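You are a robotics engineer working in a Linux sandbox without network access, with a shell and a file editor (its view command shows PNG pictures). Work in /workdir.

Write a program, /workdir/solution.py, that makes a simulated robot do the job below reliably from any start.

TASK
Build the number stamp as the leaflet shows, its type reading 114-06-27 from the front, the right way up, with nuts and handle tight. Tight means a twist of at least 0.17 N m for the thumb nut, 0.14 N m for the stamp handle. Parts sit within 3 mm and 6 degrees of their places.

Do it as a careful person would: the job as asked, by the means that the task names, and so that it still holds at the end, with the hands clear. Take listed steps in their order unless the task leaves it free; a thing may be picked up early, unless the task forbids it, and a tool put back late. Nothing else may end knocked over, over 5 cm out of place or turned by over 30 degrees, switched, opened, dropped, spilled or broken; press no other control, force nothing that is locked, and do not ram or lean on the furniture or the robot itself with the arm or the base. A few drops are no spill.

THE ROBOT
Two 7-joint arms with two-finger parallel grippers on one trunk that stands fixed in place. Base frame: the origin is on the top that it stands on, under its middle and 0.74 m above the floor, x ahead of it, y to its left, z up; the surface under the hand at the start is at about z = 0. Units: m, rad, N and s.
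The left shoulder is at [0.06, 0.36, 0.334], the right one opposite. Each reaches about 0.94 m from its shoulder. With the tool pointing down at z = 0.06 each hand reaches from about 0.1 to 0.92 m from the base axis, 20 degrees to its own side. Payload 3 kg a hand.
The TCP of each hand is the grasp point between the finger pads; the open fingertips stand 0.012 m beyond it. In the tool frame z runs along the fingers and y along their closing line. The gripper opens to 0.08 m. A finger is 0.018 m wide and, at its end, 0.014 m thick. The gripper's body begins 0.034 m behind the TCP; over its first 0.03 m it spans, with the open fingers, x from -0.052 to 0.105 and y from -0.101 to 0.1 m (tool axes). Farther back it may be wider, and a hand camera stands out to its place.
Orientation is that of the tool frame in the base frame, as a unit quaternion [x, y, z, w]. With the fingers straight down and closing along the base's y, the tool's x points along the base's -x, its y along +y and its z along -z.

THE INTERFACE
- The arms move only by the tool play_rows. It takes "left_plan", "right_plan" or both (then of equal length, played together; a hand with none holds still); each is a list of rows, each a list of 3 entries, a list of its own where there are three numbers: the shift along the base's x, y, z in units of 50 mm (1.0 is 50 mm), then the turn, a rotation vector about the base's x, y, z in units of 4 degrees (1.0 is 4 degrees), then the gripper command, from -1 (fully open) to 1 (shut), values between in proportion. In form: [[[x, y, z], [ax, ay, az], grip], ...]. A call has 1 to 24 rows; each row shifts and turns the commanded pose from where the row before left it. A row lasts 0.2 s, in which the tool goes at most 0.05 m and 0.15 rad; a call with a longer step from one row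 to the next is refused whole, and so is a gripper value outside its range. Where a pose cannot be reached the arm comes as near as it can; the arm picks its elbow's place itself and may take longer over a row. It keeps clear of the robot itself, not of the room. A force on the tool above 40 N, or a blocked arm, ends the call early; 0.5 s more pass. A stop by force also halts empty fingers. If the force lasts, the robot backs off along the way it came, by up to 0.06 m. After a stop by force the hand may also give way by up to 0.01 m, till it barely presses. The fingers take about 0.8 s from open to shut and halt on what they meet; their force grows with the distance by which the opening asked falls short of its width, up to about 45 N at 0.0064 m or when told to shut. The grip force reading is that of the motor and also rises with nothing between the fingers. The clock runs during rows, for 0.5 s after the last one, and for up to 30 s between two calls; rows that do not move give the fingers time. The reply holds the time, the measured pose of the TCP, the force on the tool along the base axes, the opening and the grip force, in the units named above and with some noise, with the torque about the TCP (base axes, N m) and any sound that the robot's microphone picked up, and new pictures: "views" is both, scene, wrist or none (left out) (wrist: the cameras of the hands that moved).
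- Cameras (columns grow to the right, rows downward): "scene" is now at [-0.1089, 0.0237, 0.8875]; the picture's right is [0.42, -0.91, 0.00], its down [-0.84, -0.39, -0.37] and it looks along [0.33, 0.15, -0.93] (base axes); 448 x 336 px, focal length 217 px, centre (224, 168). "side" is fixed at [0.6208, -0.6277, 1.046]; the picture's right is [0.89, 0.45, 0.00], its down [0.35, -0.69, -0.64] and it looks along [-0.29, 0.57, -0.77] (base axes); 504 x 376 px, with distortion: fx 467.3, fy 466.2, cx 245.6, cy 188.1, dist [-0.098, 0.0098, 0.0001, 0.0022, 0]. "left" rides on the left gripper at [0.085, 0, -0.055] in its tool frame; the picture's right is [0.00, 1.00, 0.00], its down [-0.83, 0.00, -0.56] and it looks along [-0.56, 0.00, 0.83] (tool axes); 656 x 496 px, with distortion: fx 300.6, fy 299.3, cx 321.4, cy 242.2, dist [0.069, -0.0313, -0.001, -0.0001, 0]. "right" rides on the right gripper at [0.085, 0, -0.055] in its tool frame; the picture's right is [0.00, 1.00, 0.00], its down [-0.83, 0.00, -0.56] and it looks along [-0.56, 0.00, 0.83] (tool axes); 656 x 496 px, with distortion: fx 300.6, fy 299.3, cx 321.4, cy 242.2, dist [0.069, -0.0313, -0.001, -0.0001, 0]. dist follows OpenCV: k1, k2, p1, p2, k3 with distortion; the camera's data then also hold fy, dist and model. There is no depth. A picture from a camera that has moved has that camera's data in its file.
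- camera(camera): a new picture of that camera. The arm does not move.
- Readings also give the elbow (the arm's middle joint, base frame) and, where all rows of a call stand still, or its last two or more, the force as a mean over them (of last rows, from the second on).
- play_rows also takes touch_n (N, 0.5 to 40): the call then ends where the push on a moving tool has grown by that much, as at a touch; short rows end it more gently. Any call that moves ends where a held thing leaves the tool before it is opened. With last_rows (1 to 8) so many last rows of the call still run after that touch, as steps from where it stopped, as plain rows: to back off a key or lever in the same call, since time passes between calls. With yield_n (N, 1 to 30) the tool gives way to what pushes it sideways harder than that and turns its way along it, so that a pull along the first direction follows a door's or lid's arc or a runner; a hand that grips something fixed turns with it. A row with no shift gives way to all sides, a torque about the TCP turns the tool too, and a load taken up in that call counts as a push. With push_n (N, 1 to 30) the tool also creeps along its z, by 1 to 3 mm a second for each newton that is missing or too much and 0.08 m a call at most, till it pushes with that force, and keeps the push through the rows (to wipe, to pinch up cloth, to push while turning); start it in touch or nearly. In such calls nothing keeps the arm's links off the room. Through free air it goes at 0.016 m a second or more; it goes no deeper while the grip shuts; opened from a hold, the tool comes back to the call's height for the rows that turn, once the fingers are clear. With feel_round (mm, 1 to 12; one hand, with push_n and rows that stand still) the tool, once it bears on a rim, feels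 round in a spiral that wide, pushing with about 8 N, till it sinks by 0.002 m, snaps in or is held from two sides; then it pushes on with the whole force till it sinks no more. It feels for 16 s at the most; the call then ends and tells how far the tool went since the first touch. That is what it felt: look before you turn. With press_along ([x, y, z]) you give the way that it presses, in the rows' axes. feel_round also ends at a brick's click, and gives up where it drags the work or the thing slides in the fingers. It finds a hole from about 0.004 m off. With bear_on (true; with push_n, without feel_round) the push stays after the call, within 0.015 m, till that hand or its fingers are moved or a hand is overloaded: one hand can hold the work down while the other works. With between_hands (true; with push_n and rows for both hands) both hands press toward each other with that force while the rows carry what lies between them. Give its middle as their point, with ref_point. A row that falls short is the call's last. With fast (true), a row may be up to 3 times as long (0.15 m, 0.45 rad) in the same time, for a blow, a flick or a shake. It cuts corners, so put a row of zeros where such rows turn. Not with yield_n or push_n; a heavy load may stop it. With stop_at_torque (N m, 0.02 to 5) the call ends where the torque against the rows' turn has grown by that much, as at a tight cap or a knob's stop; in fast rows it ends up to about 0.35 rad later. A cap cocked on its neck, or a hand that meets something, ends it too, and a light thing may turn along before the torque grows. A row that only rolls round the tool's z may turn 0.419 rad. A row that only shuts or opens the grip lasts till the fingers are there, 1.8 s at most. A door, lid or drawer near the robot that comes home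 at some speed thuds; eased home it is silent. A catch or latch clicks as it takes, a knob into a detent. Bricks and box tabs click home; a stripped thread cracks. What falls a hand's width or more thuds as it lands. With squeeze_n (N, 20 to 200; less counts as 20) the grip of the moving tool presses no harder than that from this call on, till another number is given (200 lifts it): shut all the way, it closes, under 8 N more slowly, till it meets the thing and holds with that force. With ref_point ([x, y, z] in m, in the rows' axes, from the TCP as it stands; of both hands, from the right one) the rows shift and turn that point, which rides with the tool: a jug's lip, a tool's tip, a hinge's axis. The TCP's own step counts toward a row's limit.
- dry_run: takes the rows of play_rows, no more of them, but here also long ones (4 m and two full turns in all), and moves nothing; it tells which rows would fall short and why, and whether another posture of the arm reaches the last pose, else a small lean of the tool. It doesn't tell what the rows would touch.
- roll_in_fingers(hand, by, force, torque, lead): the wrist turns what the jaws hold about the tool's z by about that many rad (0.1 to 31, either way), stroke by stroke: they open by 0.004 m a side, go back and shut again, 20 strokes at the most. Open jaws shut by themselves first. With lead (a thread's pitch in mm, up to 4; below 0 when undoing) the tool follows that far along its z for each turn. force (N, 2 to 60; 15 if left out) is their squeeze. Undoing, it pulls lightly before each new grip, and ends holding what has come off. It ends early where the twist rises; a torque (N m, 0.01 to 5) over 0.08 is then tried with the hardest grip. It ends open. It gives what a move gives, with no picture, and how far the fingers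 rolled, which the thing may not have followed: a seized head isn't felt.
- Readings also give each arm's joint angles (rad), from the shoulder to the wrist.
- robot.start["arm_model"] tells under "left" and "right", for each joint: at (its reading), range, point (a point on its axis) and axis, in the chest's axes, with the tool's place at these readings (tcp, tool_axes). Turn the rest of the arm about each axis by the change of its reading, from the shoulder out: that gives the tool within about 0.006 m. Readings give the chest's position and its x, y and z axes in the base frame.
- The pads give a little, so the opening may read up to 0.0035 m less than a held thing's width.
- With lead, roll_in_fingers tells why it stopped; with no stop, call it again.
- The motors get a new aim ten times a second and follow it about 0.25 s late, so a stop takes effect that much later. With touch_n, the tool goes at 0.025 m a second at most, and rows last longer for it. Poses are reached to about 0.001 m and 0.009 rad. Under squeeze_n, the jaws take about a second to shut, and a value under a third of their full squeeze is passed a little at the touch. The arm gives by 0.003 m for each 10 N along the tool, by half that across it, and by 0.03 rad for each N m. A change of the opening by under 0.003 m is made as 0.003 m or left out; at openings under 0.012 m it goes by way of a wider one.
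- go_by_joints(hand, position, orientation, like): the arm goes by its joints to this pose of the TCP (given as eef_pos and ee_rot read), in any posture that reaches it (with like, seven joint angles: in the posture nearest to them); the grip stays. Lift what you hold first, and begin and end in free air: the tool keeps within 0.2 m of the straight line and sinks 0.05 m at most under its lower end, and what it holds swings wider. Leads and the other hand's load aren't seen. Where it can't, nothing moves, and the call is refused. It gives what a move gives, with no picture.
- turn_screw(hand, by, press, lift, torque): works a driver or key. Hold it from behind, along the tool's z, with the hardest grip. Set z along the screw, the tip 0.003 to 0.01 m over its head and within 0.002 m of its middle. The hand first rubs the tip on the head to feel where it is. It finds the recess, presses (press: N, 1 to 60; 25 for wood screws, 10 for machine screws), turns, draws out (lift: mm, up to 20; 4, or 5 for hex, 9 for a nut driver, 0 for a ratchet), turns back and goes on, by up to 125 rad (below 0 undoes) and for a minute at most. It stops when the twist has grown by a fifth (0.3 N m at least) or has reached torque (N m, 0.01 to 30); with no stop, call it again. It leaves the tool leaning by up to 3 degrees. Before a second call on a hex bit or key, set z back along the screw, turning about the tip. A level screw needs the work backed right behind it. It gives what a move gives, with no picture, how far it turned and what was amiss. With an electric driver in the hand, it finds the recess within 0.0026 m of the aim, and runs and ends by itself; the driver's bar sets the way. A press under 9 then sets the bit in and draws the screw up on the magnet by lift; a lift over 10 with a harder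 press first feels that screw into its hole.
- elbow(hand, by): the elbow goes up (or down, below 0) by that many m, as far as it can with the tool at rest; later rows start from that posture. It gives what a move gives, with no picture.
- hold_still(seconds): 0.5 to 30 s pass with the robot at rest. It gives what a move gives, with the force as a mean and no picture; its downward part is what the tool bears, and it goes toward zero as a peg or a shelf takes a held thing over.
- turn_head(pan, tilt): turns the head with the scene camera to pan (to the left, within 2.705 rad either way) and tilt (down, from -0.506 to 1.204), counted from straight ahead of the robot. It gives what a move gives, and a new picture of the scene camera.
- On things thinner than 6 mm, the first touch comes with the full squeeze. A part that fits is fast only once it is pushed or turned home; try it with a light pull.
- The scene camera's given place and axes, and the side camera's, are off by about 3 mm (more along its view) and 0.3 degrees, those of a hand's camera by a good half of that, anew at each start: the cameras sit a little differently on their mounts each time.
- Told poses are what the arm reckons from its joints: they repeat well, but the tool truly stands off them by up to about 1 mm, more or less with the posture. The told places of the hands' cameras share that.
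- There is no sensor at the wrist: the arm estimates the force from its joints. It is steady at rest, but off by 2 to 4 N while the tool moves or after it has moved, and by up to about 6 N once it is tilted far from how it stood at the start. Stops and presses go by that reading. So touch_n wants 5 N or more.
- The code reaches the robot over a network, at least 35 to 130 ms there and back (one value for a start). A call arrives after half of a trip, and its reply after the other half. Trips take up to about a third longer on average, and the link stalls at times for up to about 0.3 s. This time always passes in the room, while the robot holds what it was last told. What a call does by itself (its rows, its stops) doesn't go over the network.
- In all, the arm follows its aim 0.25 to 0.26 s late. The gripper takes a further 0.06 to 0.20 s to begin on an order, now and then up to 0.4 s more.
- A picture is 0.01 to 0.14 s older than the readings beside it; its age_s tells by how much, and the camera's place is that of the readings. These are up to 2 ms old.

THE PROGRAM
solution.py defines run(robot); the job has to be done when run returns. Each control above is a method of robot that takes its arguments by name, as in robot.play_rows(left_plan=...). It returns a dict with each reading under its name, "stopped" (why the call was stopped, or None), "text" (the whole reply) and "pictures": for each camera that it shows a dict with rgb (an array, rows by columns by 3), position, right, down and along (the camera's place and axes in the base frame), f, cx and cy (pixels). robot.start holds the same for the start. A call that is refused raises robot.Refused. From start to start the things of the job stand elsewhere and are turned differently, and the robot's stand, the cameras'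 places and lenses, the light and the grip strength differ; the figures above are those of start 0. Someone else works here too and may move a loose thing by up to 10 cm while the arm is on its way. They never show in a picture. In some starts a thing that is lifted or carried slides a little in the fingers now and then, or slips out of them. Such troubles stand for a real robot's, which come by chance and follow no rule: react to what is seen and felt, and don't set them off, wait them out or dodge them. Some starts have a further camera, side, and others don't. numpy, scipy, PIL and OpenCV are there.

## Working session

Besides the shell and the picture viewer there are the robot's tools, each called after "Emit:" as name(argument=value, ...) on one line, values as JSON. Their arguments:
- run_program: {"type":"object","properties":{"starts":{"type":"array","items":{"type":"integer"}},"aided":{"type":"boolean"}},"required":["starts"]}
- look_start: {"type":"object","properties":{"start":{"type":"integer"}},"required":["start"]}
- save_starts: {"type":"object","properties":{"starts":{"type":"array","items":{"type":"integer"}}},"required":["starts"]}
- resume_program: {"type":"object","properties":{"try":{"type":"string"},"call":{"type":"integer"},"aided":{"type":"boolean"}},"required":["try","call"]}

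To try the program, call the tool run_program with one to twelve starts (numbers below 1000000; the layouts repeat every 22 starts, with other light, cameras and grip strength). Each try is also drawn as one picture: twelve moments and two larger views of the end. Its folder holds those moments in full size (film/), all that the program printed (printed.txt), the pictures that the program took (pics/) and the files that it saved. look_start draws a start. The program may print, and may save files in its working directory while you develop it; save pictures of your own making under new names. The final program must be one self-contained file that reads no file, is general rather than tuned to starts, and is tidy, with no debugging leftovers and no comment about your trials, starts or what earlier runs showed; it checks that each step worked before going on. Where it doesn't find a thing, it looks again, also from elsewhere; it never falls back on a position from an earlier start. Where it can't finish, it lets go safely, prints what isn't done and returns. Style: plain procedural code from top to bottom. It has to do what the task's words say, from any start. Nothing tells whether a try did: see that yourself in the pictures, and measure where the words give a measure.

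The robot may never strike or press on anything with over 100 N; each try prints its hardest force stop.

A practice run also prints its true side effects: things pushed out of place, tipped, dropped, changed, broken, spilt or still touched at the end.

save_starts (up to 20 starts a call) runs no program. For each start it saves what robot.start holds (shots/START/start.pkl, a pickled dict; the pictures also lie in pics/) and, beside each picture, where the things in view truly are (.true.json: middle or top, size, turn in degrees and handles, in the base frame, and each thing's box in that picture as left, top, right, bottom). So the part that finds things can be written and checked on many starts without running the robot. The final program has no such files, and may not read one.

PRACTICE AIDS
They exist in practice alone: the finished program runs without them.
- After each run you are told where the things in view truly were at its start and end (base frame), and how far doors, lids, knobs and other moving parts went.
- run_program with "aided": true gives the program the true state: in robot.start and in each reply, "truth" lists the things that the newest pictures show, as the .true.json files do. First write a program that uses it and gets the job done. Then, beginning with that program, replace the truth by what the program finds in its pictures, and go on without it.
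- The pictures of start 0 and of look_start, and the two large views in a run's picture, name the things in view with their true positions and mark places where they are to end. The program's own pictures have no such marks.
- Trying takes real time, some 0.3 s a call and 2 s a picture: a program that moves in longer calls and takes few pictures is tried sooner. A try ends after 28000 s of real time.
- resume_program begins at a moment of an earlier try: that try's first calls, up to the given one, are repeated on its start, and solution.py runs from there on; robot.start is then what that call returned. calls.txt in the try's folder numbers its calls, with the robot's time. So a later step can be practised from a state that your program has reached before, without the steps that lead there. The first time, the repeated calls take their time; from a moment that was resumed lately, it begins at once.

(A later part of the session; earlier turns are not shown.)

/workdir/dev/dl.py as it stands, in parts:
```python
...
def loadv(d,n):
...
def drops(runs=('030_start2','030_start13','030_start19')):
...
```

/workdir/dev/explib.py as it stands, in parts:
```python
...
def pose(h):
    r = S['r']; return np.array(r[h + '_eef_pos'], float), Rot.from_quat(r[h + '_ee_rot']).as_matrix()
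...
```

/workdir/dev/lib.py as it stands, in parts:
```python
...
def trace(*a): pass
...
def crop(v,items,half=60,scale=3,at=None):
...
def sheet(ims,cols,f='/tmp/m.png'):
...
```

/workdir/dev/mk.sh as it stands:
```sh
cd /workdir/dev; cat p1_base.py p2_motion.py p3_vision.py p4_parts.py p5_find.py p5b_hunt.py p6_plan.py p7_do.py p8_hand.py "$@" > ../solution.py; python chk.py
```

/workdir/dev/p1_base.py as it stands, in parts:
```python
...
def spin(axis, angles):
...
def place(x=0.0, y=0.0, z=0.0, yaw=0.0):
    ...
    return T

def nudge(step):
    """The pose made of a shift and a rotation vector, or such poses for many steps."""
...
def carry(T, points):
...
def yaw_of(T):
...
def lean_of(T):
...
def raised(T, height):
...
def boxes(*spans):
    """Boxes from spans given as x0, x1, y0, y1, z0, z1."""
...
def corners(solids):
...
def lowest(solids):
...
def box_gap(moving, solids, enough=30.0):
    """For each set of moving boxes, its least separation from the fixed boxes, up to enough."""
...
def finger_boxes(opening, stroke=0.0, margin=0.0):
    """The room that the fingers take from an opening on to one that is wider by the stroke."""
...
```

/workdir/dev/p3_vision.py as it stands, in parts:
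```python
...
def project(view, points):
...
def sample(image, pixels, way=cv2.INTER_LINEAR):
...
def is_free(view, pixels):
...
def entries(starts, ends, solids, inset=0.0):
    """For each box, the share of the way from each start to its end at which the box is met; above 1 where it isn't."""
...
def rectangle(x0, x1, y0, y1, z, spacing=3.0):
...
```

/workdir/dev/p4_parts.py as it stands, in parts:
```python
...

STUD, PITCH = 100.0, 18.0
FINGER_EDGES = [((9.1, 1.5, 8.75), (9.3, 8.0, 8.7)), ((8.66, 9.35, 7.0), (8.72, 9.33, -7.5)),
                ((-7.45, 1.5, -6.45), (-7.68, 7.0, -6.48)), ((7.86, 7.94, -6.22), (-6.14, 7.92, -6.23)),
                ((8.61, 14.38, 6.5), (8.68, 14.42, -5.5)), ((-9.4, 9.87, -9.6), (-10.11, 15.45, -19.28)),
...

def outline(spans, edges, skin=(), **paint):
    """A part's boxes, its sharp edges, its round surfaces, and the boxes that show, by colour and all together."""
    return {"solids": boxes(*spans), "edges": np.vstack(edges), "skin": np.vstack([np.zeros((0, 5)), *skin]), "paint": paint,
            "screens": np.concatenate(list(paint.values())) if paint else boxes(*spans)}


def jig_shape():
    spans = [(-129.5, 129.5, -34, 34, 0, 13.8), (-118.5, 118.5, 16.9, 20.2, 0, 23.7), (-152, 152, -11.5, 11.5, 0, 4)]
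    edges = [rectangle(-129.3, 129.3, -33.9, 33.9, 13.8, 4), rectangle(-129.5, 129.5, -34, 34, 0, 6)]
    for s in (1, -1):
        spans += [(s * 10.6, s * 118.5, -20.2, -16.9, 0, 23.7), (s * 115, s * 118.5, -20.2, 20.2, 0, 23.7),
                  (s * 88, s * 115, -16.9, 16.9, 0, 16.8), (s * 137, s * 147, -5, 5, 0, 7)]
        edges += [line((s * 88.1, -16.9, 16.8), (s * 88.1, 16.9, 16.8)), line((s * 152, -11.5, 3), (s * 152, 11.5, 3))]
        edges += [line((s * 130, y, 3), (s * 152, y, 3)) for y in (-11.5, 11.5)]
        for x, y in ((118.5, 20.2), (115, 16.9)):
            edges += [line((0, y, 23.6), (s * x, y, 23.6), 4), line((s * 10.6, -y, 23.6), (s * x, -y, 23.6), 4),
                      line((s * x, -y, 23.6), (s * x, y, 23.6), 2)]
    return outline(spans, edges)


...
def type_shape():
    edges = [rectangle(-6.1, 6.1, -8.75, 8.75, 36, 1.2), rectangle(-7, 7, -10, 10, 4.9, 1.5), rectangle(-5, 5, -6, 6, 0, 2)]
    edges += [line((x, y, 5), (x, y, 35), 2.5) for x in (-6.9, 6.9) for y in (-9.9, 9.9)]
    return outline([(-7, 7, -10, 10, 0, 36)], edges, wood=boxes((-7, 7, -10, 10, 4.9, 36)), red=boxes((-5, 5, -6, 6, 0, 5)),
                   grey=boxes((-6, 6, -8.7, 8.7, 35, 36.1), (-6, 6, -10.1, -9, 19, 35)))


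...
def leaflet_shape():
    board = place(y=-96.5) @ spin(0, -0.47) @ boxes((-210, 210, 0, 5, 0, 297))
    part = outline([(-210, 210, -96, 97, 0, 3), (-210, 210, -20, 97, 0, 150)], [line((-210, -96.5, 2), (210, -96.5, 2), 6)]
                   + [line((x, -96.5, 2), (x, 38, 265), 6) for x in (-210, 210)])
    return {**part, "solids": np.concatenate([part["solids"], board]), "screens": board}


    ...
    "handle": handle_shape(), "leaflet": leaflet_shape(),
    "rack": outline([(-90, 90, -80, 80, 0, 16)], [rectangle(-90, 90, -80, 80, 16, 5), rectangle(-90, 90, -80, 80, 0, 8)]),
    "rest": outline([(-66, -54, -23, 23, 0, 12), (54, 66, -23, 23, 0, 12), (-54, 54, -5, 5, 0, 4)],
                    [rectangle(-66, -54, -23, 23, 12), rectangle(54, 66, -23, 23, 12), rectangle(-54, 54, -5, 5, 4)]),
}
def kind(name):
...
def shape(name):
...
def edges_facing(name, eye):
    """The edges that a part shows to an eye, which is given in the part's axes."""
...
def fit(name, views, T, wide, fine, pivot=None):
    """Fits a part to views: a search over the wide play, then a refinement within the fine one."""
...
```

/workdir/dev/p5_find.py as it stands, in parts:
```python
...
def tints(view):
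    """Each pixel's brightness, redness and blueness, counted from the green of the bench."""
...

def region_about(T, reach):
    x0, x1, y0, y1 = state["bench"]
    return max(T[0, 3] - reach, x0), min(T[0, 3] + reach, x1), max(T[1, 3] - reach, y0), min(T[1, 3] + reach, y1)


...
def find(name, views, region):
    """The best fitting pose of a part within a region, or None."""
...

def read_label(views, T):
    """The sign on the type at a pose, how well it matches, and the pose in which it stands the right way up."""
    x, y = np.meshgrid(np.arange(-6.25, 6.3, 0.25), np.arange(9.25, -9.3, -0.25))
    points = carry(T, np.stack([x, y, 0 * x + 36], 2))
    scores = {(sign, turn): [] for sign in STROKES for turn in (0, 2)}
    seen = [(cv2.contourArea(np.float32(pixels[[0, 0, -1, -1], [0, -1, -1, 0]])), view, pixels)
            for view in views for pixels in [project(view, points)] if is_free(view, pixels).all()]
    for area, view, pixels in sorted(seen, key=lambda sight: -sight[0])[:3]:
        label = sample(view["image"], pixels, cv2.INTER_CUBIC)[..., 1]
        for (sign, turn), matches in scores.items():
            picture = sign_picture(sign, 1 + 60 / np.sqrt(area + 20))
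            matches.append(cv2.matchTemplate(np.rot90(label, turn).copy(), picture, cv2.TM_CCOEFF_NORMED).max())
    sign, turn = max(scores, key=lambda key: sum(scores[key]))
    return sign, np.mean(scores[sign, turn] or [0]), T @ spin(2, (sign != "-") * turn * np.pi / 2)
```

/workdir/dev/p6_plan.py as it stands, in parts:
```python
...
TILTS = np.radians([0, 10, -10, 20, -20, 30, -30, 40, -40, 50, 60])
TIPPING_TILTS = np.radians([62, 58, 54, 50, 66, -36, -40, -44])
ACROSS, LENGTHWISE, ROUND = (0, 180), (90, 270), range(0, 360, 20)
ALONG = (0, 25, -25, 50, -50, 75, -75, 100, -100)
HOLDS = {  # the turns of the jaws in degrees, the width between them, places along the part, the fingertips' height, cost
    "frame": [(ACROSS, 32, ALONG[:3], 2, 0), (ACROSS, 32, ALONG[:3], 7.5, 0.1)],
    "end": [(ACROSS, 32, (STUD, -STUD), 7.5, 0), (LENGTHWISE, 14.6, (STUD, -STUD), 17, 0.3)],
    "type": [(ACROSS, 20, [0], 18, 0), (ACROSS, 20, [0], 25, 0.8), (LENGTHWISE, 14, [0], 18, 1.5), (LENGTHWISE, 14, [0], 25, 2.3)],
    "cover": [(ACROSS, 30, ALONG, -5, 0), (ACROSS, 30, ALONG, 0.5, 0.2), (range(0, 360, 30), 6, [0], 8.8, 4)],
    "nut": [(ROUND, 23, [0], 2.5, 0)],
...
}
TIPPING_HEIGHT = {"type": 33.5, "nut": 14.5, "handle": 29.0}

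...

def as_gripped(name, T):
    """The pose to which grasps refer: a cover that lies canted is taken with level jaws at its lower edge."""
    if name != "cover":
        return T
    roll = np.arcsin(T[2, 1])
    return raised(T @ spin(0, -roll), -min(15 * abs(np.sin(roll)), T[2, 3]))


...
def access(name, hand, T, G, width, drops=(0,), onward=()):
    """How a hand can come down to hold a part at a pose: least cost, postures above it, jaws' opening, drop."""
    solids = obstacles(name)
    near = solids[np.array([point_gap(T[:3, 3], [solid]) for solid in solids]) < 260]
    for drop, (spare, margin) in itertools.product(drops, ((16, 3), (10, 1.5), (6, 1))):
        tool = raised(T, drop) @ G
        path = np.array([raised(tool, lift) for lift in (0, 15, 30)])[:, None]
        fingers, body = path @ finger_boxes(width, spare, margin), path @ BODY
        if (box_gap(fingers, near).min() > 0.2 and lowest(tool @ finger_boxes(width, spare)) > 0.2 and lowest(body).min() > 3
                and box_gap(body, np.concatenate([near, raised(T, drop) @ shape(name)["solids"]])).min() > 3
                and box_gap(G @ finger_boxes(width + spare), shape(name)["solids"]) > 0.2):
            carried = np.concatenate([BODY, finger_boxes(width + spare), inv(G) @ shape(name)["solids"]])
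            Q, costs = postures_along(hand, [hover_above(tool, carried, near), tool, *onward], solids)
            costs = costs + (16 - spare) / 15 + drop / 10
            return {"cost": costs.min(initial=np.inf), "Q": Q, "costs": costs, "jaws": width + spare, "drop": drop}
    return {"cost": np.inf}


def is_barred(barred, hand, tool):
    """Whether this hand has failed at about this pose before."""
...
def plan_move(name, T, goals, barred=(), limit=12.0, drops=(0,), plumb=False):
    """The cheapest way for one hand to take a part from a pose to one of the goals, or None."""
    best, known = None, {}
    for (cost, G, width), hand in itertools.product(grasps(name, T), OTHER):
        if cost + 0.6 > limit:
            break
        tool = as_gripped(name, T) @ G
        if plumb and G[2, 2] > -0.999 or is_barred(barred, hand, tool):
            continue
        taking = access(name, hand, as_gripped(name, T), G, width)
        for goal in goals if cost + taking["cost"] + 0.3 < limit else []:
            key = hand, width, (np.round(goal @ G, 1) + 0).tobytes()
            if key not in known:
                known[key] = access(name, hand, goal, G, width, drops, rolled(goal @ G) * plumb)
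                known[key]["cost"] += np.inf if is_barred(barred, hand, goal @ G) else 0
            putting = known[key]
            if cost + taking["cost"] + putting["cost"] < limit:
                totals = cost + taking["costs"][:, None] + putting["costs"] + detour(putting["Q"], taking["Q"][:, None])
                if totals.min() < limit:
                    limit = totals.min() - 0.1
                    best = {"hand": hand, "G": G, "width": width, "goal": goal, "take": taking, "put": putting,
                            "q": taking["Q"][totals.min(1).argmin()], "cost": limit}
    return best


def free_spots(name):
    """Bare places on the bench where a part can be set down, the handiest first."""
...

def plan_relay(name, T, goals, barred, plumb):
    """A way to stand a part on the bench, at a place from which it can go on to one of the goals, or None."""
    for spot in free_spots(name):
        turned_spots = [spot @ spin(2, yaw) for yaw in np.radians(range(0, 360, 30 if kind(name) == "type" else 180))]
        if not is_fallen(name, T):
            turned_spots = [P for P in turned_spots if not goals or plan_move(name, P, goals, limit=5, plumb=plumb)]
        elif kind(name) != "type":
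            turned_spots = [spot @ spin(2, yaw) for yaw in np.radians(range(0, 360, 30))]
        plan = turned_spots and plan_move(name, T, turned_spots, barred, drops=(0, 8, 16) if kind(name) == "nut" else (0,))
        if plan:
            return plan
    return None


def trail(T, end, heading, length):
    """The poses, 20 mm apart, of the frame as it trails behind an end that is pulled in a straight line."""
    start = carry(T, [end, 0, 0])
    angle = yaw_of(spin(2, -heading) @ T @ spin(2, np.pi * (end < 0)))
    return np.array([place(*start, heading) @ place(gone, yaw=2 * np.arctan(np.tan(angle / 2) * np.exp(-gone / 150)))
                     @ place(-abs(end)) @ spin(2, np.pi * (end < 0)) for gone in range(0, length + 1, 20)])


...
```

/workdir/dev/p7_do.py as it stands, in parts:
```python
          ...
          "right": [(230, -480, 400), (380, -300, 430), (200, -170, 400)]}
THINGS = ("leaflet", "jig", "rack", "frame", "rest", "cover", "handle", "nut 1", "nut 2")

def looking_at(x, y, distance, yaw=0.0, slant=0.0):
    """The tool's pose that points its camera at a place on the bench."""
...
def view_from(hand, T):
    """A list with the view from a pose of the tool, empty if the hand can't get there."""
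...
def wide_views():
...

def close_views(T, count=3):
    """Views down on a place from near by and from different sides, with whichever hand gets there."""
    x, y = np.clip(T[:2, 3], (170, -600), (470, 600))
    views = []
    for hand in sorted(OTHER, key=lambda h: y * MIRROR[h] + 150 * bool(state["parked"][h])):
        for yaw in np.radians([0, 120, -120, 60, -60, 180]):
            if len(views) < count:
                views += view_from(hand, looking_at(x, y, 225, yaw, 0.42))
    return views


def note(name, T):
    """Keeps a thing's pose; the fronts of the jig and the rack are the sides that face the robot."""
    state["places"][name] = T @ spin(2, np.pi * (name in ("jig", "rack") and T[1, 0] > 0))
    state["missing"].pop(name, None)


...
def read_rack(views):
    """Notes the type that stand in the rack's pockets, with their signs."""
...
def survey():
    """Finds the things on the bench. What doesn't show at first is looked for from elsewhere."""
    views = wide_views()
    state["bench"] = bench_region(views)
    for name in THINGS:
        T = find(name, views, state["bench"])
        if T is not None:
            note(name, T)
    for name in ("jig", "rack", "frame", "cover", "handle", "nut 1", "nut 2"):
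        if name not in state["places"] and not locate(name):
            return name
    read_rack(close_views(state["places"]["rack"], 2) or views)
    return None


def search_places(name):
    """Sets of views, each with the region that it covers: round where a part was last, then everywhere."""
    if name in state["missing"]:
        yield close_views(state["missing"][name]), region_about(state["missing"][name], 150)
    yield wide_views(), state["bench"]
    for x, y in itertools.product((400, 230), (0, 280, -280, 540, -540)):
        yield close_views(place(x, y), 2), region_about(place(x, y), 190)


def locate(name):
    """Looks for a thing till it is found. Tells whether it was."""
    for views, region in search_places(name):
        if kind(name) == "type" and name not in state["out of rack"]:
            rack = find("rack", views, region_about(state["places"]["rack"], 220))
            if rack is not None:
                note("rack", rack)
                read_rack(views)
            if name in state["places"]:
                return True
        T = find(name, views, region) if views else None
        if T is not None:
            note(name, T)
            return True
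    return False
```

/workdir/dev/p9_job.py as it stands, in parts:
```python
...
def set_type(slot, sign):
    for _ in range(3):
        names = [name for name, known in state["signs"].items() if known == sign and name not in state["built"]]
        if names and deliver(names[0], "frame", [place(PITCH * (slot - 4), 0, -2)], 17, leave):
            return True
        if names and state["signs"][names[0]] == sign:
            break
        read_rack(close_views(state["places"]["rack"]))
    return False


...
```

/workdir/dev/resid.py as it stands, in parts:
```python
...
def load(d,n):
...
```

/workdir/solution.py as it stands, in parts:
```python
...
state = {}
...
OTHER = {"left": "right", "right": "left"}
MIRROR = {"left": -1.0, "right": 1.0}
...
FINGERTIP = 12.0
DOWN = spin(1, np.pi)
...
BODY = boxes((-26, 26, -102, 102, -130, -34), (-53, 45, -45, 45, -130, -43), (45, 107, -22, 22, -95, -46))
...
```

```bash
cd /workdir/dev && cat > p5b_hunt.py <<'E'


# ---------------------------------------------------------------- finding a part that may lie in any way

COLOURS = {  # tints, their spread, the weight of a patch that has them and of one that lacks them
    "beech": ((0.1, 0.44, -0.13), (0.8, 0.1, 0.12), 1, 0.6), "oak": ((0.0, 0.5, -0.07), (0.7, 0.11, 0.13), 1, 0.6),
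    "red": ((-0.4, 1.1, 0.14), (0.9, 0.33, 0.2), 3, 1), "yellow": ((0, 0.47, -0.7), (1, 0.22, 0.3), 1, 0.2),
    "grey": ((0.35, 0.26, 0.16), (0.5, 0.08, 0.08), 1.5, 0.25), "slate": ((-0.4, 0.22, 0.24), (0.35, 0.1, 0.1), 1, 0.2),
    "clear": ((0.14, 0.07, 0.14), (0.25, 0.07, 0.05), 1, 0.1),
}
SIDES = np.array([spin(0, k * np.pi / 2) for k in range(4)] + [spin(1, np.pi / 2), spin(1, -np.pi / 2)])
BEARINGS = np.array([spin(2, 2.4 * k) @ spin(1, np.arccos(1 - (k + 0.5) / 150)) for k in range(300)])
FACE_POINTS, EDGE_POINTS = 56, 32
ROUNDS = (  # the pictures' blur, the poses kept, the poses tried near each of those, and how far from it
    (2.5, 400, 20, 4), (2.5, 200, 20, 3), (2, 120, 30, 2), (1.5, 80, 30, 1.5), (1, 60, 30, 1), (1, 50, 30, 0.6), (1, 50, 1, 0))


def extent(name):
    """A part's middle and its half sizes."""
    points = corners(shape(name)["solids"]).reshape(-1, 3)
    return (points.max(0) + points.min(0)) / 2, np.ptp(points, axis=0) / 2


@functools.cache
def aspects(name):
    """What a part shows toward each bearing: points on its faces, on its edges and just along those; colours; area."""
    middle, half = extent(name)
    hues = np.concatenate([[k] * len(solids) for k, solids in enumerate(shape(name)["paint"].values())])
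    scatter = np.random.default_rng(0).uniform(-1, 1, (2500, 3)) * [1, 1, 0] * norm(half)
    found = []
    for bearing in BEARINGS:
        eye, aims = middle + 250 * bearing[:3, 2], middle + carry(bearing, scatter)
        shares = entries(eye[None], aims, shape(name)["screens"])
        hits = np.flatnonzero(shares.min(0) < np.inf)
        picked = np.resize(hits, FACE_POINTS)
        faces = eye + shares.min(0)[picked, None] * (aims[picked] - eye)
        edges = edges_facing(name, eye)
        edges = edges[np.linspace(0, len(edges) - 1, EDGE_POINTS).astype(int)]
        points = np.vstack([faces, edges[:, :3], edges[:, :3] + edges[:, 3:]]) - middle
        found.append((points, hues[shares.argmin(0)[picked]], len(hits)))
    points, hues, areas = map(np.array, zip(*found))
    return points, hues, areas / areas.mean()


def aspect(name, poses, ways):
    """What a part shows, with its middle at each of these poses, toward a direction in the base's axes."""
    points, hues, areas = aspects(kind(name))
    k = ((ways[..., None, :] @ poses[:, :3, :3])[:, 0] @ BEARINGS[:, :3, 2].T).argmax(1)
    return points[k] @ np.swapaxes(poses[:, :3, :3], 1, 2) + poses[:, None, :3, 3], hues[k], areas[k]


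def alike(view, colour):
    tint, spread = COLOURS[colour][:2]
    return np.exp(-0.5 * (((tints(view) - tint) / spread) ** 2).sum(-1))


def shadow(view, solids):
    """A mask of the pixels in which these boxes show, with a margin."""
    mask = np.zeros(view["free"].shape, np.uint8)
    for points in corners(solids):
        pixels = project(view, np.linspace(points, points[:, None], 5).reshape(-1, 3))
        if pixels.max() > -9000:
            cv2.fillConvexPoly(mask, cv2.convexHull(np.int32(np.rint(pixels[pixels.max(1) > -9000]))), 1)
    return cv2.dilate(mask, np.ones((7, 7), np.uint8))


def evidence(name, view):
    """Pictures of what speaks for each of a part's colours beyond the things known, and of how the edges run."""
    known = np.zeros(view["free"].shape)
    for other, P in state["places"].items():
        if other == "leaflet" or kind(other) == "type":
            known = np.maximum(known, shadow(view, P @ shape(other)["solids"]))
            continue
        for colour, solids in shape(other)["paint"].items():
            known = np.maximum(known, shadow(view, P @ solids) * alike(view, colour) ** 0.25)
    maps = []
    for colour in shape(name)["paint"]:
        match, (gain, loss) = alike(view, colour), COLOURS[colour][2:]
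        maps.append(gain * match * (1 - known) - loss * (1 - match) ** 3)
    dx, dy = (cv2.Sobel(2 * np.sqrt(view["image"] + 10), -1, *order) for order in ((1, 0), (0, 1)))
    run = ((dy - 1j * dx) ** 2).sum(2)
    run /= np.abs(run) + 12
    return np.float32(np.stack([*maps, run.real, run.imag], 2) * view["free"][..., None])


def height_map(region):
    """Gives the function that tells how high the known things reach at points within a region."""
    corner = np.array(region[2::-2]) - 150
    top = np.zeros((int(region[1] - region[0]) + 300, int(region[3] - region[2]) + 300), np.uint8)
    solids = np.concatenate([boxes()] + [P @ shape(other)["solids"] for other, P in state["places"].items()])
    for points in sorted(corners(solids), key=lambda points: points[:, 2].max()):
        cv2.fillConvexPoly(top, cv2.convexHull(np.int32(np.rint(points[:, 1::-1] - corner))), min(points[:, 2].max(), 250))
    return lambda points: sample(top, points[..., 1::-1] - corner, cv2.INTER_NEAREST)


def agreement(name, views, maps, poses, top):
    """How well each pose of a part's middle agrees with the views' colours and edges, and rests on something."""
    under = aspect(name, poses, np.array([0.0, 0, -1]))[0][:, :-EDGE_POINTS]
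    total = -0.08 * (np.clip(-under[..., 2].min(1) - 0.5, 0, 20) + np.clip((under[..., 2] - top(under)).min(1) - 1.5, 0, 5))
    for view, picture in zip(views, maps):
        points, hues, areas = aspect(name, poses, view["eye"][:3, 3] - poses[:, :3, 3])
        pixels, onward = np.split(project(view, points), [-EDGE_POINTS], 1)
        bare = (points[..., 2] + 2.5 > top(points))[:, :-EDGE_POINTS, None]
        faces, edges = np.split(sample(picture, pixels, cv2.INTER_NEAREST) * bare, [FACE_POINTS], 1)
        run = ((onward - pixels[:, FACE_POINTS:]) @ [1, 1j]) ** 2
        along = (edges[..., -2] * run.real + edges[..., -1] * run.imag) / (np.abs(run) + 0.05)
        total += (np.take_along_axis(faces, hues[..., None], 2).mean((1, 2)) * areas ** 0.5 + 2 * along.mean(1)) / len(views)
    return total


def proposals(name, views, maps, top, region, chance, count=16000):
    """Poses of a part's middle, turned by chance, that put one of its colours where the views show it."""
    spots = np.stack(np.mgrid[region[0]:region[1]:3, region[2]:region[3]:3, 3:40:7], 3)
    spots = spots.reshape(len(spots), -1, 3).astype(float)
    spots[..., 2] += top(spots)
    votes, seen = 0, 1
    for view, picture in zip(views, maps):
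        pixels = project(view, spots)
        votes, seen = votes + np.sqrt(np.maximum(sample(picture, pixels)[..., :-2], 0)), seen + is_free(view, pixels)
    odds = (votes / seen[..., None]).ravel() ** 6 + 1e-12
    spot, hue = np.divmod(chance.choice(len(odds), count, p=odds / odds.sum()), votes.shape[-1])
    poses = spin(2, chance.uniform(0, 2 * np.pi, count)) @ SIDES[chance.integers(0, 4 if name in LONG else 6, count)]
    poses[::3] = poses[::3] @ nudge(chance.normal(0, 0.5, (len(poses[::3]), 6)))
    points, hues, _ = aspect(name, poses, np.array([0.0, 0, 1]))
    anchors = points[np.arange(count), ((hues == hue[:, None]) + chance.uniform(0, 1, hues.shape)).argmax(1)]
    poses[:, :3, 3] += spots.reshape(-1, 3)[spot] - anchors
    return poses


def hunt(name, views, region):
    """The poses within a region, in any attitude, that agree best with the views: the best first, with their scores."""
    chance, (middle, half), top = np.random.default_rng(0), extent(name), height_map(region)
    sharp = [evidence(name, view) for view in views]
    poses = proposals(name, views, [cv2.GaussianBlur(picture, (0, 0), 2) for picture in sharp], top, region, chance)[:, None]
    for blur, keep, brood, spread in ROUNDS:
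        weights = np.float32([1] * len(shape(name)["paint"]) + [blur ** 0.7] * 2)
        maps = [cv2.GaussianBlur(picture, (0, 0), blur) * weights for picture in sharp]
        scores = agreement(name, views, maps, poses.reshape(-1, 4, 4), top).reshape(len(poses), -1)
        order = np.argsort(-scores.max(1))[:5 * keep]
        poses, scores = poses[order, scores[order].argmax(1)], scores[order].max(1)
        crowd = np.tril(norm(poses[:, None, :3, 3] - poses[:, :3, 3], axis=2) < 15, -1).sum(1)
        poses, scores = poses[crowd < keep / 3][:keep], scores[crowd < keep / 3][:keep]
        steps = chance.normal(0, spread, (len(poses), brood, 6)) * np.linspace(0, 1, brood)[:, None] ** 0.5
        poses = poses[:, None] @ nudge(steps * np.r_[np.maximum(half / 30, 1), 1.5 / np.sqrt(half @ half - half ** 2)])
    found = []
    for score, P in zip(scores, poses[:, 0]):
        if all(norm(P[:3, 3] - carry(T, middle)) > 1.6 * half.max() for _, T in found):
            found.append((float(score), P @ place(*-middle)))
    return found


def polish(name, views, T):
    """Refines a pose in all directions. A part that stands nearly level is taken to be level."""
    middle, half = extent(name)
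    play = np.r_[2, 2, 2, 2 / np.sqrt(half @ half - half ** 2)]
    T, met = fit(name, views, T, (0,) * 6, play, T @ place(*middle))
    if np.hypot(T[2, 0] * half[0], T[2, 1] * half[1]) < 2.2 and lean_of(T) < 0.2:
        level = place(*carry(T, middle) - spin(2, yaw_of(T))[:3, :3] @ middle, yaw_of(T))
        return fit(name, views, raised(level, -level[2, 3] * (level[2, 3] < 3)), (0,) * 6, play * [1, 1, 0, 0, 0, 1])
    return T, met
E
python - <<'E'
p='/workdir/dev/p4_parts.py'; s=open(p).read()
s=s.replace('wood=boxes','beech=boxes')
s=s.replace('''def outline(spans, edges, skin=(), **paint):
    """A part's boxes, its sharp edges, its round surfaces, and the boxes that show, by colour and all together."""
    return {"solids": boxes(*spans), "edges": np.vstack(edges), "skin": np.vstack([np.zeros((0, 5)), *skin]), "paint": paint,
            "screens": np.concatenate(list(paint.values())) if paint else boxes(*spans)}
''','''def outline(spans, edges, skin=(), **paint):
    """A part's boxes, its sharp edges, its round surfaces, and the boxes that show, by colour and all together."""
    paint = {colour: boxes(*spans) if solids is None else solids for colour, solids in paint.items()}
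    return {"solids": boxes(*spans), "edges": np.vstack(edges), "skin": np.vstack([np.zeros((0, 5)), *skin]), "paint": paint,
            "screens": np.concatenate(list(paint.values()))}
''')
s=s.replace("    return outline(spans, edges)\n","    return outline(spans, edges, slate=None)\n")
s=s.replace("for x in (-210, 210)])\n    return {**part, \"solids\": np.concatenate([part[\"solids\"], board]), \"screens\": board}","for x in (-210, 210)], grey=board)\n    return {**part, \"solids\": np.concatenate([part[\"solids\"], board])}")
s=s.replace("rectangle(-90, 90, -80, 80, 0, 8)]),","rectangle(-90, 90, -80, 80, 0, 8)], oak=None),")
s=s.replace("rectangle(-54, 54, -5, 5, 4)]),","rectangle(-54, 54, -5, 5, 4)], oak=None),")
s=s.replace("STUD, PITCH = 100.0, 18.0\n","STUD, PITCH = 100.0, 18.0\nLONG, SCREWED = (\"frame\", \"cover\"), (\"nut\", \"handle\")\n")
open(p,'w').write(s)
E
cat > t42.py <<'E'
from dl import *
D=pickle.load(open('/tmp/drops.pkl','rb')); ims=[]; a,b=map(int,sys.argv[1:3])
for i in range(a,b):
    e=D[i]; vs=[loadv(e['d'],n)[0] for n in e['ns']]; state['places']=loadv(e['d'],e['ns'][0])[1]; state['bench']=e['bench']; name=e['name']
    t0=time.time(); region=region_about(e['before'],170)
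    R=hunt(name,vs,region); t1=time.time()-t0
    ts=[t for v in vs for t in v['truth'] if kind(name) in t['name'] and 'rack' not in t['name']]
    out=[]
    for sc,T in R[:4]:
        U,met=polish(name,vs,T); c=carry(U,extent(name)[0])
        t=min(ts,key=lambda t:norm(np.array(t['centre'])*1000-c)); err=norm(np.array(t['centre'])*1000-c); le=np.degrees(lean_of(U))
        out.append(('ok %.2f %.2f e%.1f l%d'%(sc,met,err,t['tilt']) if err<4 and abs(le-t['tilt'])<12 else 'BAD %.2f %.2f %s l%.0f/%d'%(sc,met,c.round().astype(int),le,t['tilt'])))
    print(i,name[:4],' | '.join(out))
E
export OMP_NUM_THREADS=1; python t42.py 0 17 > /tmp/a.txt 2>&1 & python t42.py 17 34 > /tmp/b.txt 2>&1; wait; cat /tmp/a.txt /tmp/b.txt | sed 's/  */ /g'
```

```text
0 type ok 1.87 0.87 e0.8 l90 | BAD 0.60 0.51 [ 66 430 14] l73/90 | BAD 0.53 0.47 [ 32 439 14] l58/90 | BAD 0.49 0.43 [113 374 13] l104/0
1 type ok 2.07 0.89 e1.2 l90 | BAD 0.41 0.62 [240 171 47] l99/0 | BAD 0.35 0.41 [383 243 20] l14/90 | BAD 0.30 0.39 [383 292 21] l19/0
2 type ok 1.38 0.78 e1.3 l90 | ok 1.33 0.81 e0.3 l180 | ok 1.14 0.82 e0.6 l21 | BAD 0.53 0.38 [132 371 15] l61/21
3 type ok 2.09 0.86 e1.2 l90 | ok 2.06 0.85 e1.4 l90 | BAD 0.35 0.72 [248 111 51] l20/0
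4 type ok 1.98 0.84 e1.1 l42 | ok 1.23 0.93 e1.5 l90 | BAD 0.63 0.84 [394 217 8] l88/90
5 type ok 2.33 0.76 e1.3 l90 | ok 1.65 0.70 e0.7 l180 | ok 1.16 0.70 e0.3 l20
6 type ok 2.19 0.84 e0.7 l90 | BAD 0.39 0.28 [403 -39 20] l17/90 | BAD 0.36 0.47 [299 26 32] l31/42 | BAD 0.24 0.42 [294 -67 20] l30/42
7 type ok 2.10 0.88 e1.1 l180 | ok 1.65 0.85 e0.7 l42 | ok 1.58 0.82 e1.0 l90
8 nut ok 1.88 0.71 e0.9 l180 | BAD 1.03 0.51 [301 39 33] l139/180 | BAD 0.75 0.38 [368 217 11] l98/180 | BAD 0.62 0.41 [366 158 15] l114/180
9 nut ok 2.17 0.70 e0.6 l180 | ok 1.86 0.63 e0.8 l180 | BAD 0.99 0.56 [276 15 27] l77/180 | BAD 0.83 0.43 [254 -28 27] l76/180
10 hand ok 3.82 0.78 e1.0 l75
11 type ok 1.74 0.86 e1.1 l90 | BAD 0.37 0.21 [315 133 30] l0/0 | BAD 0.37 0.22 [305 156 18] l0/0 | BAD 0.24 0.24 [302 -15 29] l18/0
12 type ok 1.92 0.83 e0.4 l90 | BAD 0.40 0.66 [ 249 -100 44] l0/0 | BAD 0.30 0.41 [345 -8 11] l91/0 | BAD 0.24 0.44 [248 6 42] l15/0
13 type BAD 1.88 0.74 [ 200 -182 3] l89/90 | BAD 0.85 0.91 [415 -83 8] l92/90 | BAD 0.55 0.63 [ 68 -283 13] l80/90 | BAD 0.50 0.45 [ 112 -342 8] l96/90
14 type ok 1.75 0.90 e1.0 l90 | ok 1.00 0.80 e0.3 l69 | BAD 0.54 0.39 [302 2 32] l28/0
15 type ok 1.83 0.73 e0.9 l90 | ok 1.75 0.64 e0.7 l0 | BAD 0.36 0.60 [538 4 13] l84/0 | BAD 0.30 0.58 [291 94 29] l12/69
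16 type ok 2.38 0.91 e0.3 l90 | ok 2.05 0.83 e0.3 l90 | ok 1.91 0.83 e0.2 l90
17 type ok 1.89 0.78 e1.5 l90 | ok 0.92 0.91 e1.0 l90 | BAD 0.82 0.74 [347 142 20] l16/73
18 type ok 2.19 0.85 e0.4 l90 | ok 1.89 0.86 e0.4 l90 | ok 1.71 0.72 e1.3 l0 | ok 1.52 0.67 e2.6 l90
19 type ok 1.96 0.79 e3.1 l90 | ok 1.94 0.67 e3.1 l90 | ok 1.92 0.72 e2.7 l90
20 nut ok 1.40 0.73 e1.1 l90 | BAD 1.05 0.50 [405 -92 11] l75/90 | BAD 0.75 0.31 [271 35 23] l74/90 | BAD 0.69 0.48 [458 -40 28] l164/90
21 nut ok 1.59 0.70 e1.1 l0 | BAD 1.15 0.41 [290 -26 13] l84/0 | BAD 1.03 0.49 [402 -93 10] l74/90 | BAD 0.98 0.43 [289 -48 11] l85/0
22 hand ok 3.19 0.84 e1.1 l180
23 type ok 0.87 0.88 e1.5 l90 | ok 0.85 0.85 e1.5 l90 | BAD 0.33 0.49 [207 332 25] l29/0 | BAD 0.26 0.61 [ 72 292 15] l112/0
24 type ok 1.89 0.66 e1.1 l90 | BAD 0.37 0.38 [269 52 38] l0/0 | BAD 0.31 0.24 [ 235 -182 18] l0/90 | BAD 0.26 0.32 [ 225 -219 29] l90/90
25 type ok 1.96 0.81 e1.1 l90 | ok 1.91 0.79 e1.1 l90 | ok 0.84 0.68 e1.7 l0 | BAD 0.48 0.31 [215 398 25] l95/90
26 type ok 1.66 0.78 e2.1 l90 | BAD 0.32 0.75 [252 80 47] l76/0 | BAD 0.30 0.50 [208 -84 29] l78/90 | BAD 0.26 0.45 [256 -30 48] l17/0
27 type ok 1.95 0.75 e1.2 l90 | ok 1.71 0.66 e1.2 l90 | BAD 0.28 0.61 [236 -98 22] l67/90 | BAD 0.23 0.31 [ 239 -197 31] l110/90
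28 type ok 2.03 0.83 e0.9 l90 | ok 1.25 0.83 e1.5 l90 | ok 0.92 0.58 e1.7 l0
29 type ok 2.15 0.76 e0.5 l90 | ok 2.02 0.73 e0.7 l90 | ok 1.84 0.75 e0.6 l90
30 type ok 2.32 0.77 e1.0 l90 | ok 1.91 0.83 e1.2 l90 | ok 1.73 0.69 e0.8 l90 | ok 1.69 0.82 e0.9 l90
31 nut ok 1.78 0.71 e0.9 l0 | BAD 1.08 0.54 [304 -37 12] l103/0 | BAD 0.77 0.41 [ 253 -139 15] l35/0 | BAD 0.72 0.58 [271 -97 31] l129/0
32 nut ok 1.73 0.63 e0.8 l0 | BAD 1.11 0.53 [301 -35 11] l166/0 | BAD 0.86 0.47 [ 250 -140 15] l41/90 | BAD 0.85 0.45 [275 -99 28] l83/90
33 hand ok 3.41 0.78 e0.8 l75
```

```bash
cd /workdir/dev && python - <<'E'
p='p5b_hunt.py'; s=open(p).read()
a=s.index('def polish(')
s=s[:a]+'''def polish(name, views, T):
    """Refines a pose in all directions. A part that is nearly level, or nearly on the bench, is taken to be so."""
    middle, half = extent(name)
    play = np.r_[2, 2, 2, 2 / np.sqrt(half @ half - half ** 2)]
    T, _ = fit(name, views, T, (0,) * 6, play, T @ place(*middle))
    if norm(T[2, :2] * half[:2]) < 2.2 and lean_of(T) < 0.2:
        T = place(*carry(T, middle), yaw_of(T)) @ place(*-middle)
    gap = lowest(T @ shape(name)["screens"])
    return fit(name, views, raised(T, -gap * (gap < 3)), (0,) * 6, (2, 2, 0, 0, 0, play[3:].min()), place(*carry(T, middle)))
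'''
open(p,'w').write(s)

p='p6_plan.py'; s=open(p).read()
s=s.replace("TIPPING_TILTS = np.radians([62, 58, 54, 50, 66, -36, -40, -44])\n","")
a=s.index('TIPPING_HEIGHT = '); b=s.index('def as_gripped(')
s=s[:a]+'''TIPPING = {  # holds, as height and widths across y and x; the leans in degrees at which a part may be let go, best first
    "type": ([(29, 20, 14), (18, 20, 14), (9, 20, 14)], (0, 90)),
    "nut": ([(9.5, 23, 23)], (0, 12, 24, 90, 104)),
    "handle": ([(28, 30, 30), (5, 18, 18)], (0, 8, 75, 90, 105)),
}


def is_fallen(name, T):
    return kind(name) in TIPPING and lean_of(T) > 0.2


def jaw_turns(name, T):
    """The turns about a fallen part's axis at which the jaws can be set on it."""
    if kind(name) == "type":
        return np.radians([0, 90, 180, 270])
    return np.arctan2(T[2, 1], T[2, 0]) + np.radians(range(0, 360, 180 if lean_of(T) < 2.8 else 45))


def clears_bench(tools, width):
    return (lowest(tools[:, None] @ BODY) > 3) & (lowest(tools[:, None] @ finger_boxes(width, 6)) > 0.2)


def grasps(name, T):
    """The ways to hold a part that has a pose, cheapest first: cost, the tool's pose in the part's axes, width."""
    found = []
    if is_fallen(name, T):
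        for (z, *widths), (k, turn), back in itertools.product(TIPPING[kind(name)][0], enumerate(jaw_turns(name, T)), range(0, 11, 2)):
            holds = place(z=z, yaw=turn) @ spin(1, np.radians(range(0, 360, 4))) @ DOWN @ place(z=-back)
            for G in holds[((T @ holds)[:, 2, 2] < -0.6) & clears_bench(T @ holds, widths[k % 2])]:
                found.append((0.15 * back + 0.5 * lean_of(T @ G @ DOWN) + 3 * (T @ G)[2, 1] ** 2, G, widths[k % 2]))
    else:
        for yaws, width, places, floor, cost in HOLDS[kind(name)]:
            for yaw, x, tilt in itertools.product(yaws, places, TILTS):
                G = place(x, 0, floor + FINGERTIP * np.cos(tilt) + 9 * abs(np.sin(tilt)), np.radians(yaw)) @ spin(1, tilt) @ DOWN
                found.append((cost + (x / 55) ** 2 + 2 * abs(tilt) + 2 * tilt ** 2, G, width))
    return sorted(found, key=lambda grasp: grasp[0])


'''+s[b:]
s=s.replace('''                and box_gap(G @ finger_boxes(width + spare), shape(name)["solids"]) > 0.2):
''','''                and box_gap(path[:2] @ finger_boxes(width + spare), raised(T, drop) @ shape(name)["screens"]).min() > 0.2
                and box_gap(G @ finger_boxes(width + 2, spare), shape(name)["screens"]) > 0):
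''')
s=s.replace('''        if plumb and G[2, 2] > -0.999 or is_barred(barred, hand, tool):
            continue
        taking = access(name, hand, as_gripped(name, T), G, width)
        for goal in goals if cost + taking["cost"] + 0.3 < limit else []:
''','''        fitting = goals[clears_bench(raised(goals @ G, max(drops)), width) & (np.abs((goals @ G)[:, 2, 1]) < 0.05)]
        if not len(fitting) or plumb and G[2, 2] > -0.999 or is_barred(barred, hand, tool):
            continue
        taking = access(name, hand, as_gripped(name, T), G, width)
        for goal in fitting if cost + taking["cost"] + 0.3 < limit else []:
''')
s=s.replace("    best, known = None, {}\n","    best, known, goals = None, {}, np.array(goals)\n")
s=s.replace('''best = {"hand": hand, "G": G, "width": width, "goal": goal, "take": taking, "put": putting,''','''best = {"hand": hand, "G": G, "width": width, "start": T, "goal": goal, "take": taking, "put": putting,''')
a=s.index('def plan_relay('); b=s.index('def trail(')
s=s[:a]+'''def laid(name, spot, attitude):
    """The pose in which a part touches the bench at a spot when it has this attitude."""
    T = attitude.copy()
    T[:3, 3] = spot[:3, 3] - T[:3, :3] @ (extent(name)[0] * [0, 0, 1])
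    return raised(T, -lowest(T @ shape(name)["screens"]))


def plan_relay(name, T, goals, barred, plumb):
    """A way to stand a part on the bench, at a place from which it can go on to one of the goals, or None."""
    for spot in free_spots(name):
        turned_spots = [spot @ spin(2, yaw) for yaw in np.radians(range(0, 360, 30 if kind(name) == "type" else 180))]
        turned_spots = [P for P in turned_spots if plan_move(name, P, goals, limit=5, plumb=plumb)]
        plan = turned_spots and plan_move(name, T, turned_spots, barred)
        if plan:
            return plan
    return None


def plan_tipping(name, T, barred):
    """A way to turn a fallen part about the line between the jaws till it stands on the bench, or else lies there, or None."""
    for lean, spot in itertools.product(np.radians(TIPPING[kind(name)][1]), free_spots(name)[:5]):
        if lean < 1 or norm(spot[:2, 3] - T[:2, 3]) > 50:
            attitudes = [spin(2, yaw) @ spin(1, lean) @ spin(2, -turn) for yaw in np.radians(range(0, 360, 30)) for turn in jaw_turns(name, T)]
            plan = plan_move(name, T, [laid(name, spot, attitude) for attitude in attitudes], barred, 8, (0, 3))
            if plan:
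                return plan
    return None


'''+s[b:]
open(p,'w').write(s)

p='p7_do.py'; s=open(p).read()
a=s.index('def close_views('); b=s.index('def note(')
s=s[:a]+'''def close_views(point, count=3):
    """Views down on a place from near by and from different sides, with whichever hand gets there."""
    x, y = np.clip(point[:2], (130, -640), (480, 640))
    hands = sorted(OTHER, key=lambda h: y * MIRROR[h] + 150 * bool(state["parked"][h]))
    views = []
    for (distance, slant), hand, yaw in itertools.product(((225, 0.42), (300, 0.7), (340, 0.25)), hands, (0, 120, -120, 60, -60, 180)):
        if len(views) < count:
            views += view_from(hand, looking_at(x, y, distance, np.radians(yaw), slant))
    return views


def middle_of(name, T):
    return carry(T, extent(name)[0])


'''+s[b:]
s=s.replace('close_views(state["places"]["rack"], 2)','close_views(state["places"]["rack"][:3, 3], 2)')
a=s.index('def search_places(')
s=s[:a]+'''def search_places(name):
    """Sets of views, each with the region that it covers: round where a part was last, then everywhere."""
    if name in state["missing"]:
        last = middle_of(name, state["missing"][name])
        yield close_views(last), region_about(last, 170)
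    yield wide_views(), state["bench"]
    for point in itertools.product((400, 230), (0, 280, -280, 540, -540)):
        yield close_views(point, 2), region_about(point, 190)


def inspect(name, T):
    """Looks closely where a part seems to be. Gives how sure it is to be there, 1 being just enough, and its pose."""
    point = middle_of(name, T)
    views = close_views(point, 4)
    if not views:
        return 0.0, T
    score, T = hunt(name, views, region_about(point, extent(name)[1].max() + 15))[0]
    T, met = polish(name, views, T)
    misses = sum(norm(middle_of(name, T) - miss) < 15 for miss in state["misses"])
    trace("inspect", name, [v["n"] for v in views], score, float(met), middle_of(name, T), np.degrees(lean_of(T)), misses, "TRUE", true_near(name, T))
    return score / CONVINCING[kind(name)] * min(met / 0.6, 1) * 0.8 ** misses, T


def locate(name):
    """Looks for a thing till it is found. Tells whether it was."""
    best, best_pose = 0.0, None
    for stage, (views, region) in enumerate(search_places(name)):
        if name in ("jig", "rack") or kind(name) == "type" and name not in state["out of rack"]:
            holder = "jig" if name == "jig" else "rack"
            T = find(holder, views, region)
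            if T is not None:
                note(holder, T)
                read_rack(views * (holder == "rack"))
            if name in state["places"]:
                return True
        found = hunt(name, views, region)[:3] if views and kind(name) in CONVINCING else []
        trace("hunt", name, stage, [v["n"] for v in views], [(round(score, 2), middle_of(name, T).round()) for score, T in found])
        for score, T in found:
            if best < 1.3 and score > 0.5 * CONVINCING[kind(name)]:
                best, best_pose = max((best, best_pose), inspect(name, T), key=lambda found: found[0])
        if best > (1.3, 1.0, 0.85)[min(stage, 2)]:
            note(name, best_pose)
            return True
    return False
'''
s=s.replace('''THINGS = (''','''CONVINCING = {"type": 0.7, "nut": 1.1, "handle": 2.0, "frame": 1.0, "cover": 0.8}  # scores that only the part itself gets
THINGS = (''')
open(p,'w').write(s)

p='p5_find.py'; s=open(p).read()
s=s.replace('''def region_about(T, reach):
    x0, x1, y0, y1 = state["bench"]
    return max(T[0, 3] - reach, x0), min(T[0, 3] + reach, x1), max(T[1, 3] - reach, y0), min(T[1, 3] + reach, y1)
''','''def region_about(point, reach):
    x0, x1, y0, y1 = state["bench"]
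    x, y = np.clip(point[:2], (x0, y0), (x1, y1))
    return max(x - reach, x0), min(x + reach, x1), max(y - reach, y0), min(y + reach, y1)
''')
s=s.replace('''def read_label(views, T):
    """The sign on the type at a pose, how well it matches, and the pose in which it stands the right way up."""
    x, y = np.meshgrid(np.arange(-6.25, 6.3, 0.25), np.arange(9.25, -9.3, -0.25))
''','''def read_label(views, T, play=1.25):
    """The sign on the type at a pose, how well it matches, and the pose in which it stands the right way up."""
    x, y = np.meshgrid(np.arange(-5 - play, 5.1 + play, 0.25), np.arange(8 + play, -8.1 - play, -0.25))
''')
open(p,'w').write(s)

p='p9_job.py'; s=open(p).read()
s=s.replace('close_views(state["places"]["rack"])','close_views(state["places"]["rack"][:3, 3])')
open(p,'w').write(s)
E
sed -n 1,40p p8_hand.py >/dev/null; cat > t43.py <<'E'
from dl import *
def held_truth(*a): pass
d='/workdir/runs/031_start4'
for n in (106,107,108):
    v,P=loadv(d,n); state['places']=P
    T=v['held'].get('handle')
    if T is None: continue
    t=[t for t in v['truth'] if 'handle' in t['name']][0]; tool=v['tool']; pads=place(*tool[:3,3],np.arctan2(-tool[0,1],tool[1,1]))
    for wide,fine in (((0,)*6,(0,1,1,0,0,0)),((0,0,7,0,.2,0),(0,1,2,0.01,.05,0)),((3,0,7,0,.2,0),(1,1,2,0.01,.05,0))):
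        U,met=fit('handle',[v],T,wide,fine,pads); print(n,round(met,2),np.degrees(lean_of(U)).round(1),t['tilt'],carry(U,[0,0,18])-np.array(t['centre'])*1000)
E
python t43.py
```

```text
107 0.42 0.2 6 [ 0.88 -0.7  -0.84]
107 0.47 2.6 6 [ 1.31 -0.23 -1.36]
107 0.48 2.6 6 [ 1.37 -0.23 -1.39]
108 0.54 0.4 6 [ 0.22 -0.6  -0.89]
108 0.59 1.2 6 [ 0.4  -0.54 -0.9 ]
108 0.55 0.6 6 [ 1.06 -0.34 -1.71]
```

```bash
cd /workdir/dev && cat > t43.py <<'E'
from dl import *
d='/workdir/runs/031_start4'; ims=[]
for n in (106,107,108):
    v,P=loadv(d,n); state['places']=P
    T=v['held'].get('handle',P.get('handle'))
    t=[t for t in v['truth'] if 'handle' in t['name']][0]; print(t)
    ims.append(crop(v,[('handle',T)],100,2))
sheet(ims,3)
E
python t43.py; grep -h 'HELD.*\(nut\|handle\)' ../runs/0{26,28,31}*/trace.txt | cut -c1-150 | head
```

```text
{'name': 'stamp handle', 'centre': [0.26, -0.522, 0.018], 'size': [0.03, 0.03, 0.036], 'yaw': 29.0, 'tilt': 0, 'foot_top_z': [0.0, 0.036]}
{'name': 'stamp handle', 'centre': [0.244, -0.1, 0.112], 'size': [0.03, 0.03, 0.036], 'yaw': 38.0, 'tilt': 6, 'foot_top_z': [0.092, 0.131]}
{'name': 'stamp handle', 'centre': [0.244, -0.1, 0.094], 'size': [0.03, 0.03, 0.036], 'yaw': 39.0, 'tilt': 6, 'foot_top_z': [0.074, 0.114]}
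[107 143] HELD 35 nut 1 true-believed [ 1.5 -0.1 -0.6] tilt 0 believed 0.3 met 0.55
[109 145] HELD 36 nut 1 true-believed [1.3 0.1 0.1] tilt 0 believed 0.3 met 0.52
[408 379] HELD 41 nut 2 true-believed [ 1.   0.1 -0.5] tilt 0 believed 0.2 met 0.66
[410 381] HELD 42 nut 2 true-believed [1.3 0.1 0.2] tilt 0 believed 0.1 met 0.63
[558 596] HELD 48 handle true-believed [0.5 0.  0.2] tilt 1 believed 0.2 met 0.8
[560 598] HELD 49 handle true-believed [0.1 0.3 0.2] tilt 1 believed 0.3 met 0.78
[105 144] HELD 35 nut 1 true-believed [ 1.3 -0.8 -0.2] tilt 0 believed 0.4 met 0.64
[107 145] HELD 36 nut 1 true-believed [ 0.3 -0.7  0.3] tilt 0 believed 0.2 met 0.62
[210 295] HELD 41 nut 2 true-believed [0.7 0.2 0.3] tilt 1 believed 0.5 met 0.62
[212 296] HELD 42 nut 2 true-believed [0.1 0.4 0.3] tilt 0 believed 0.1 met 0.67
```

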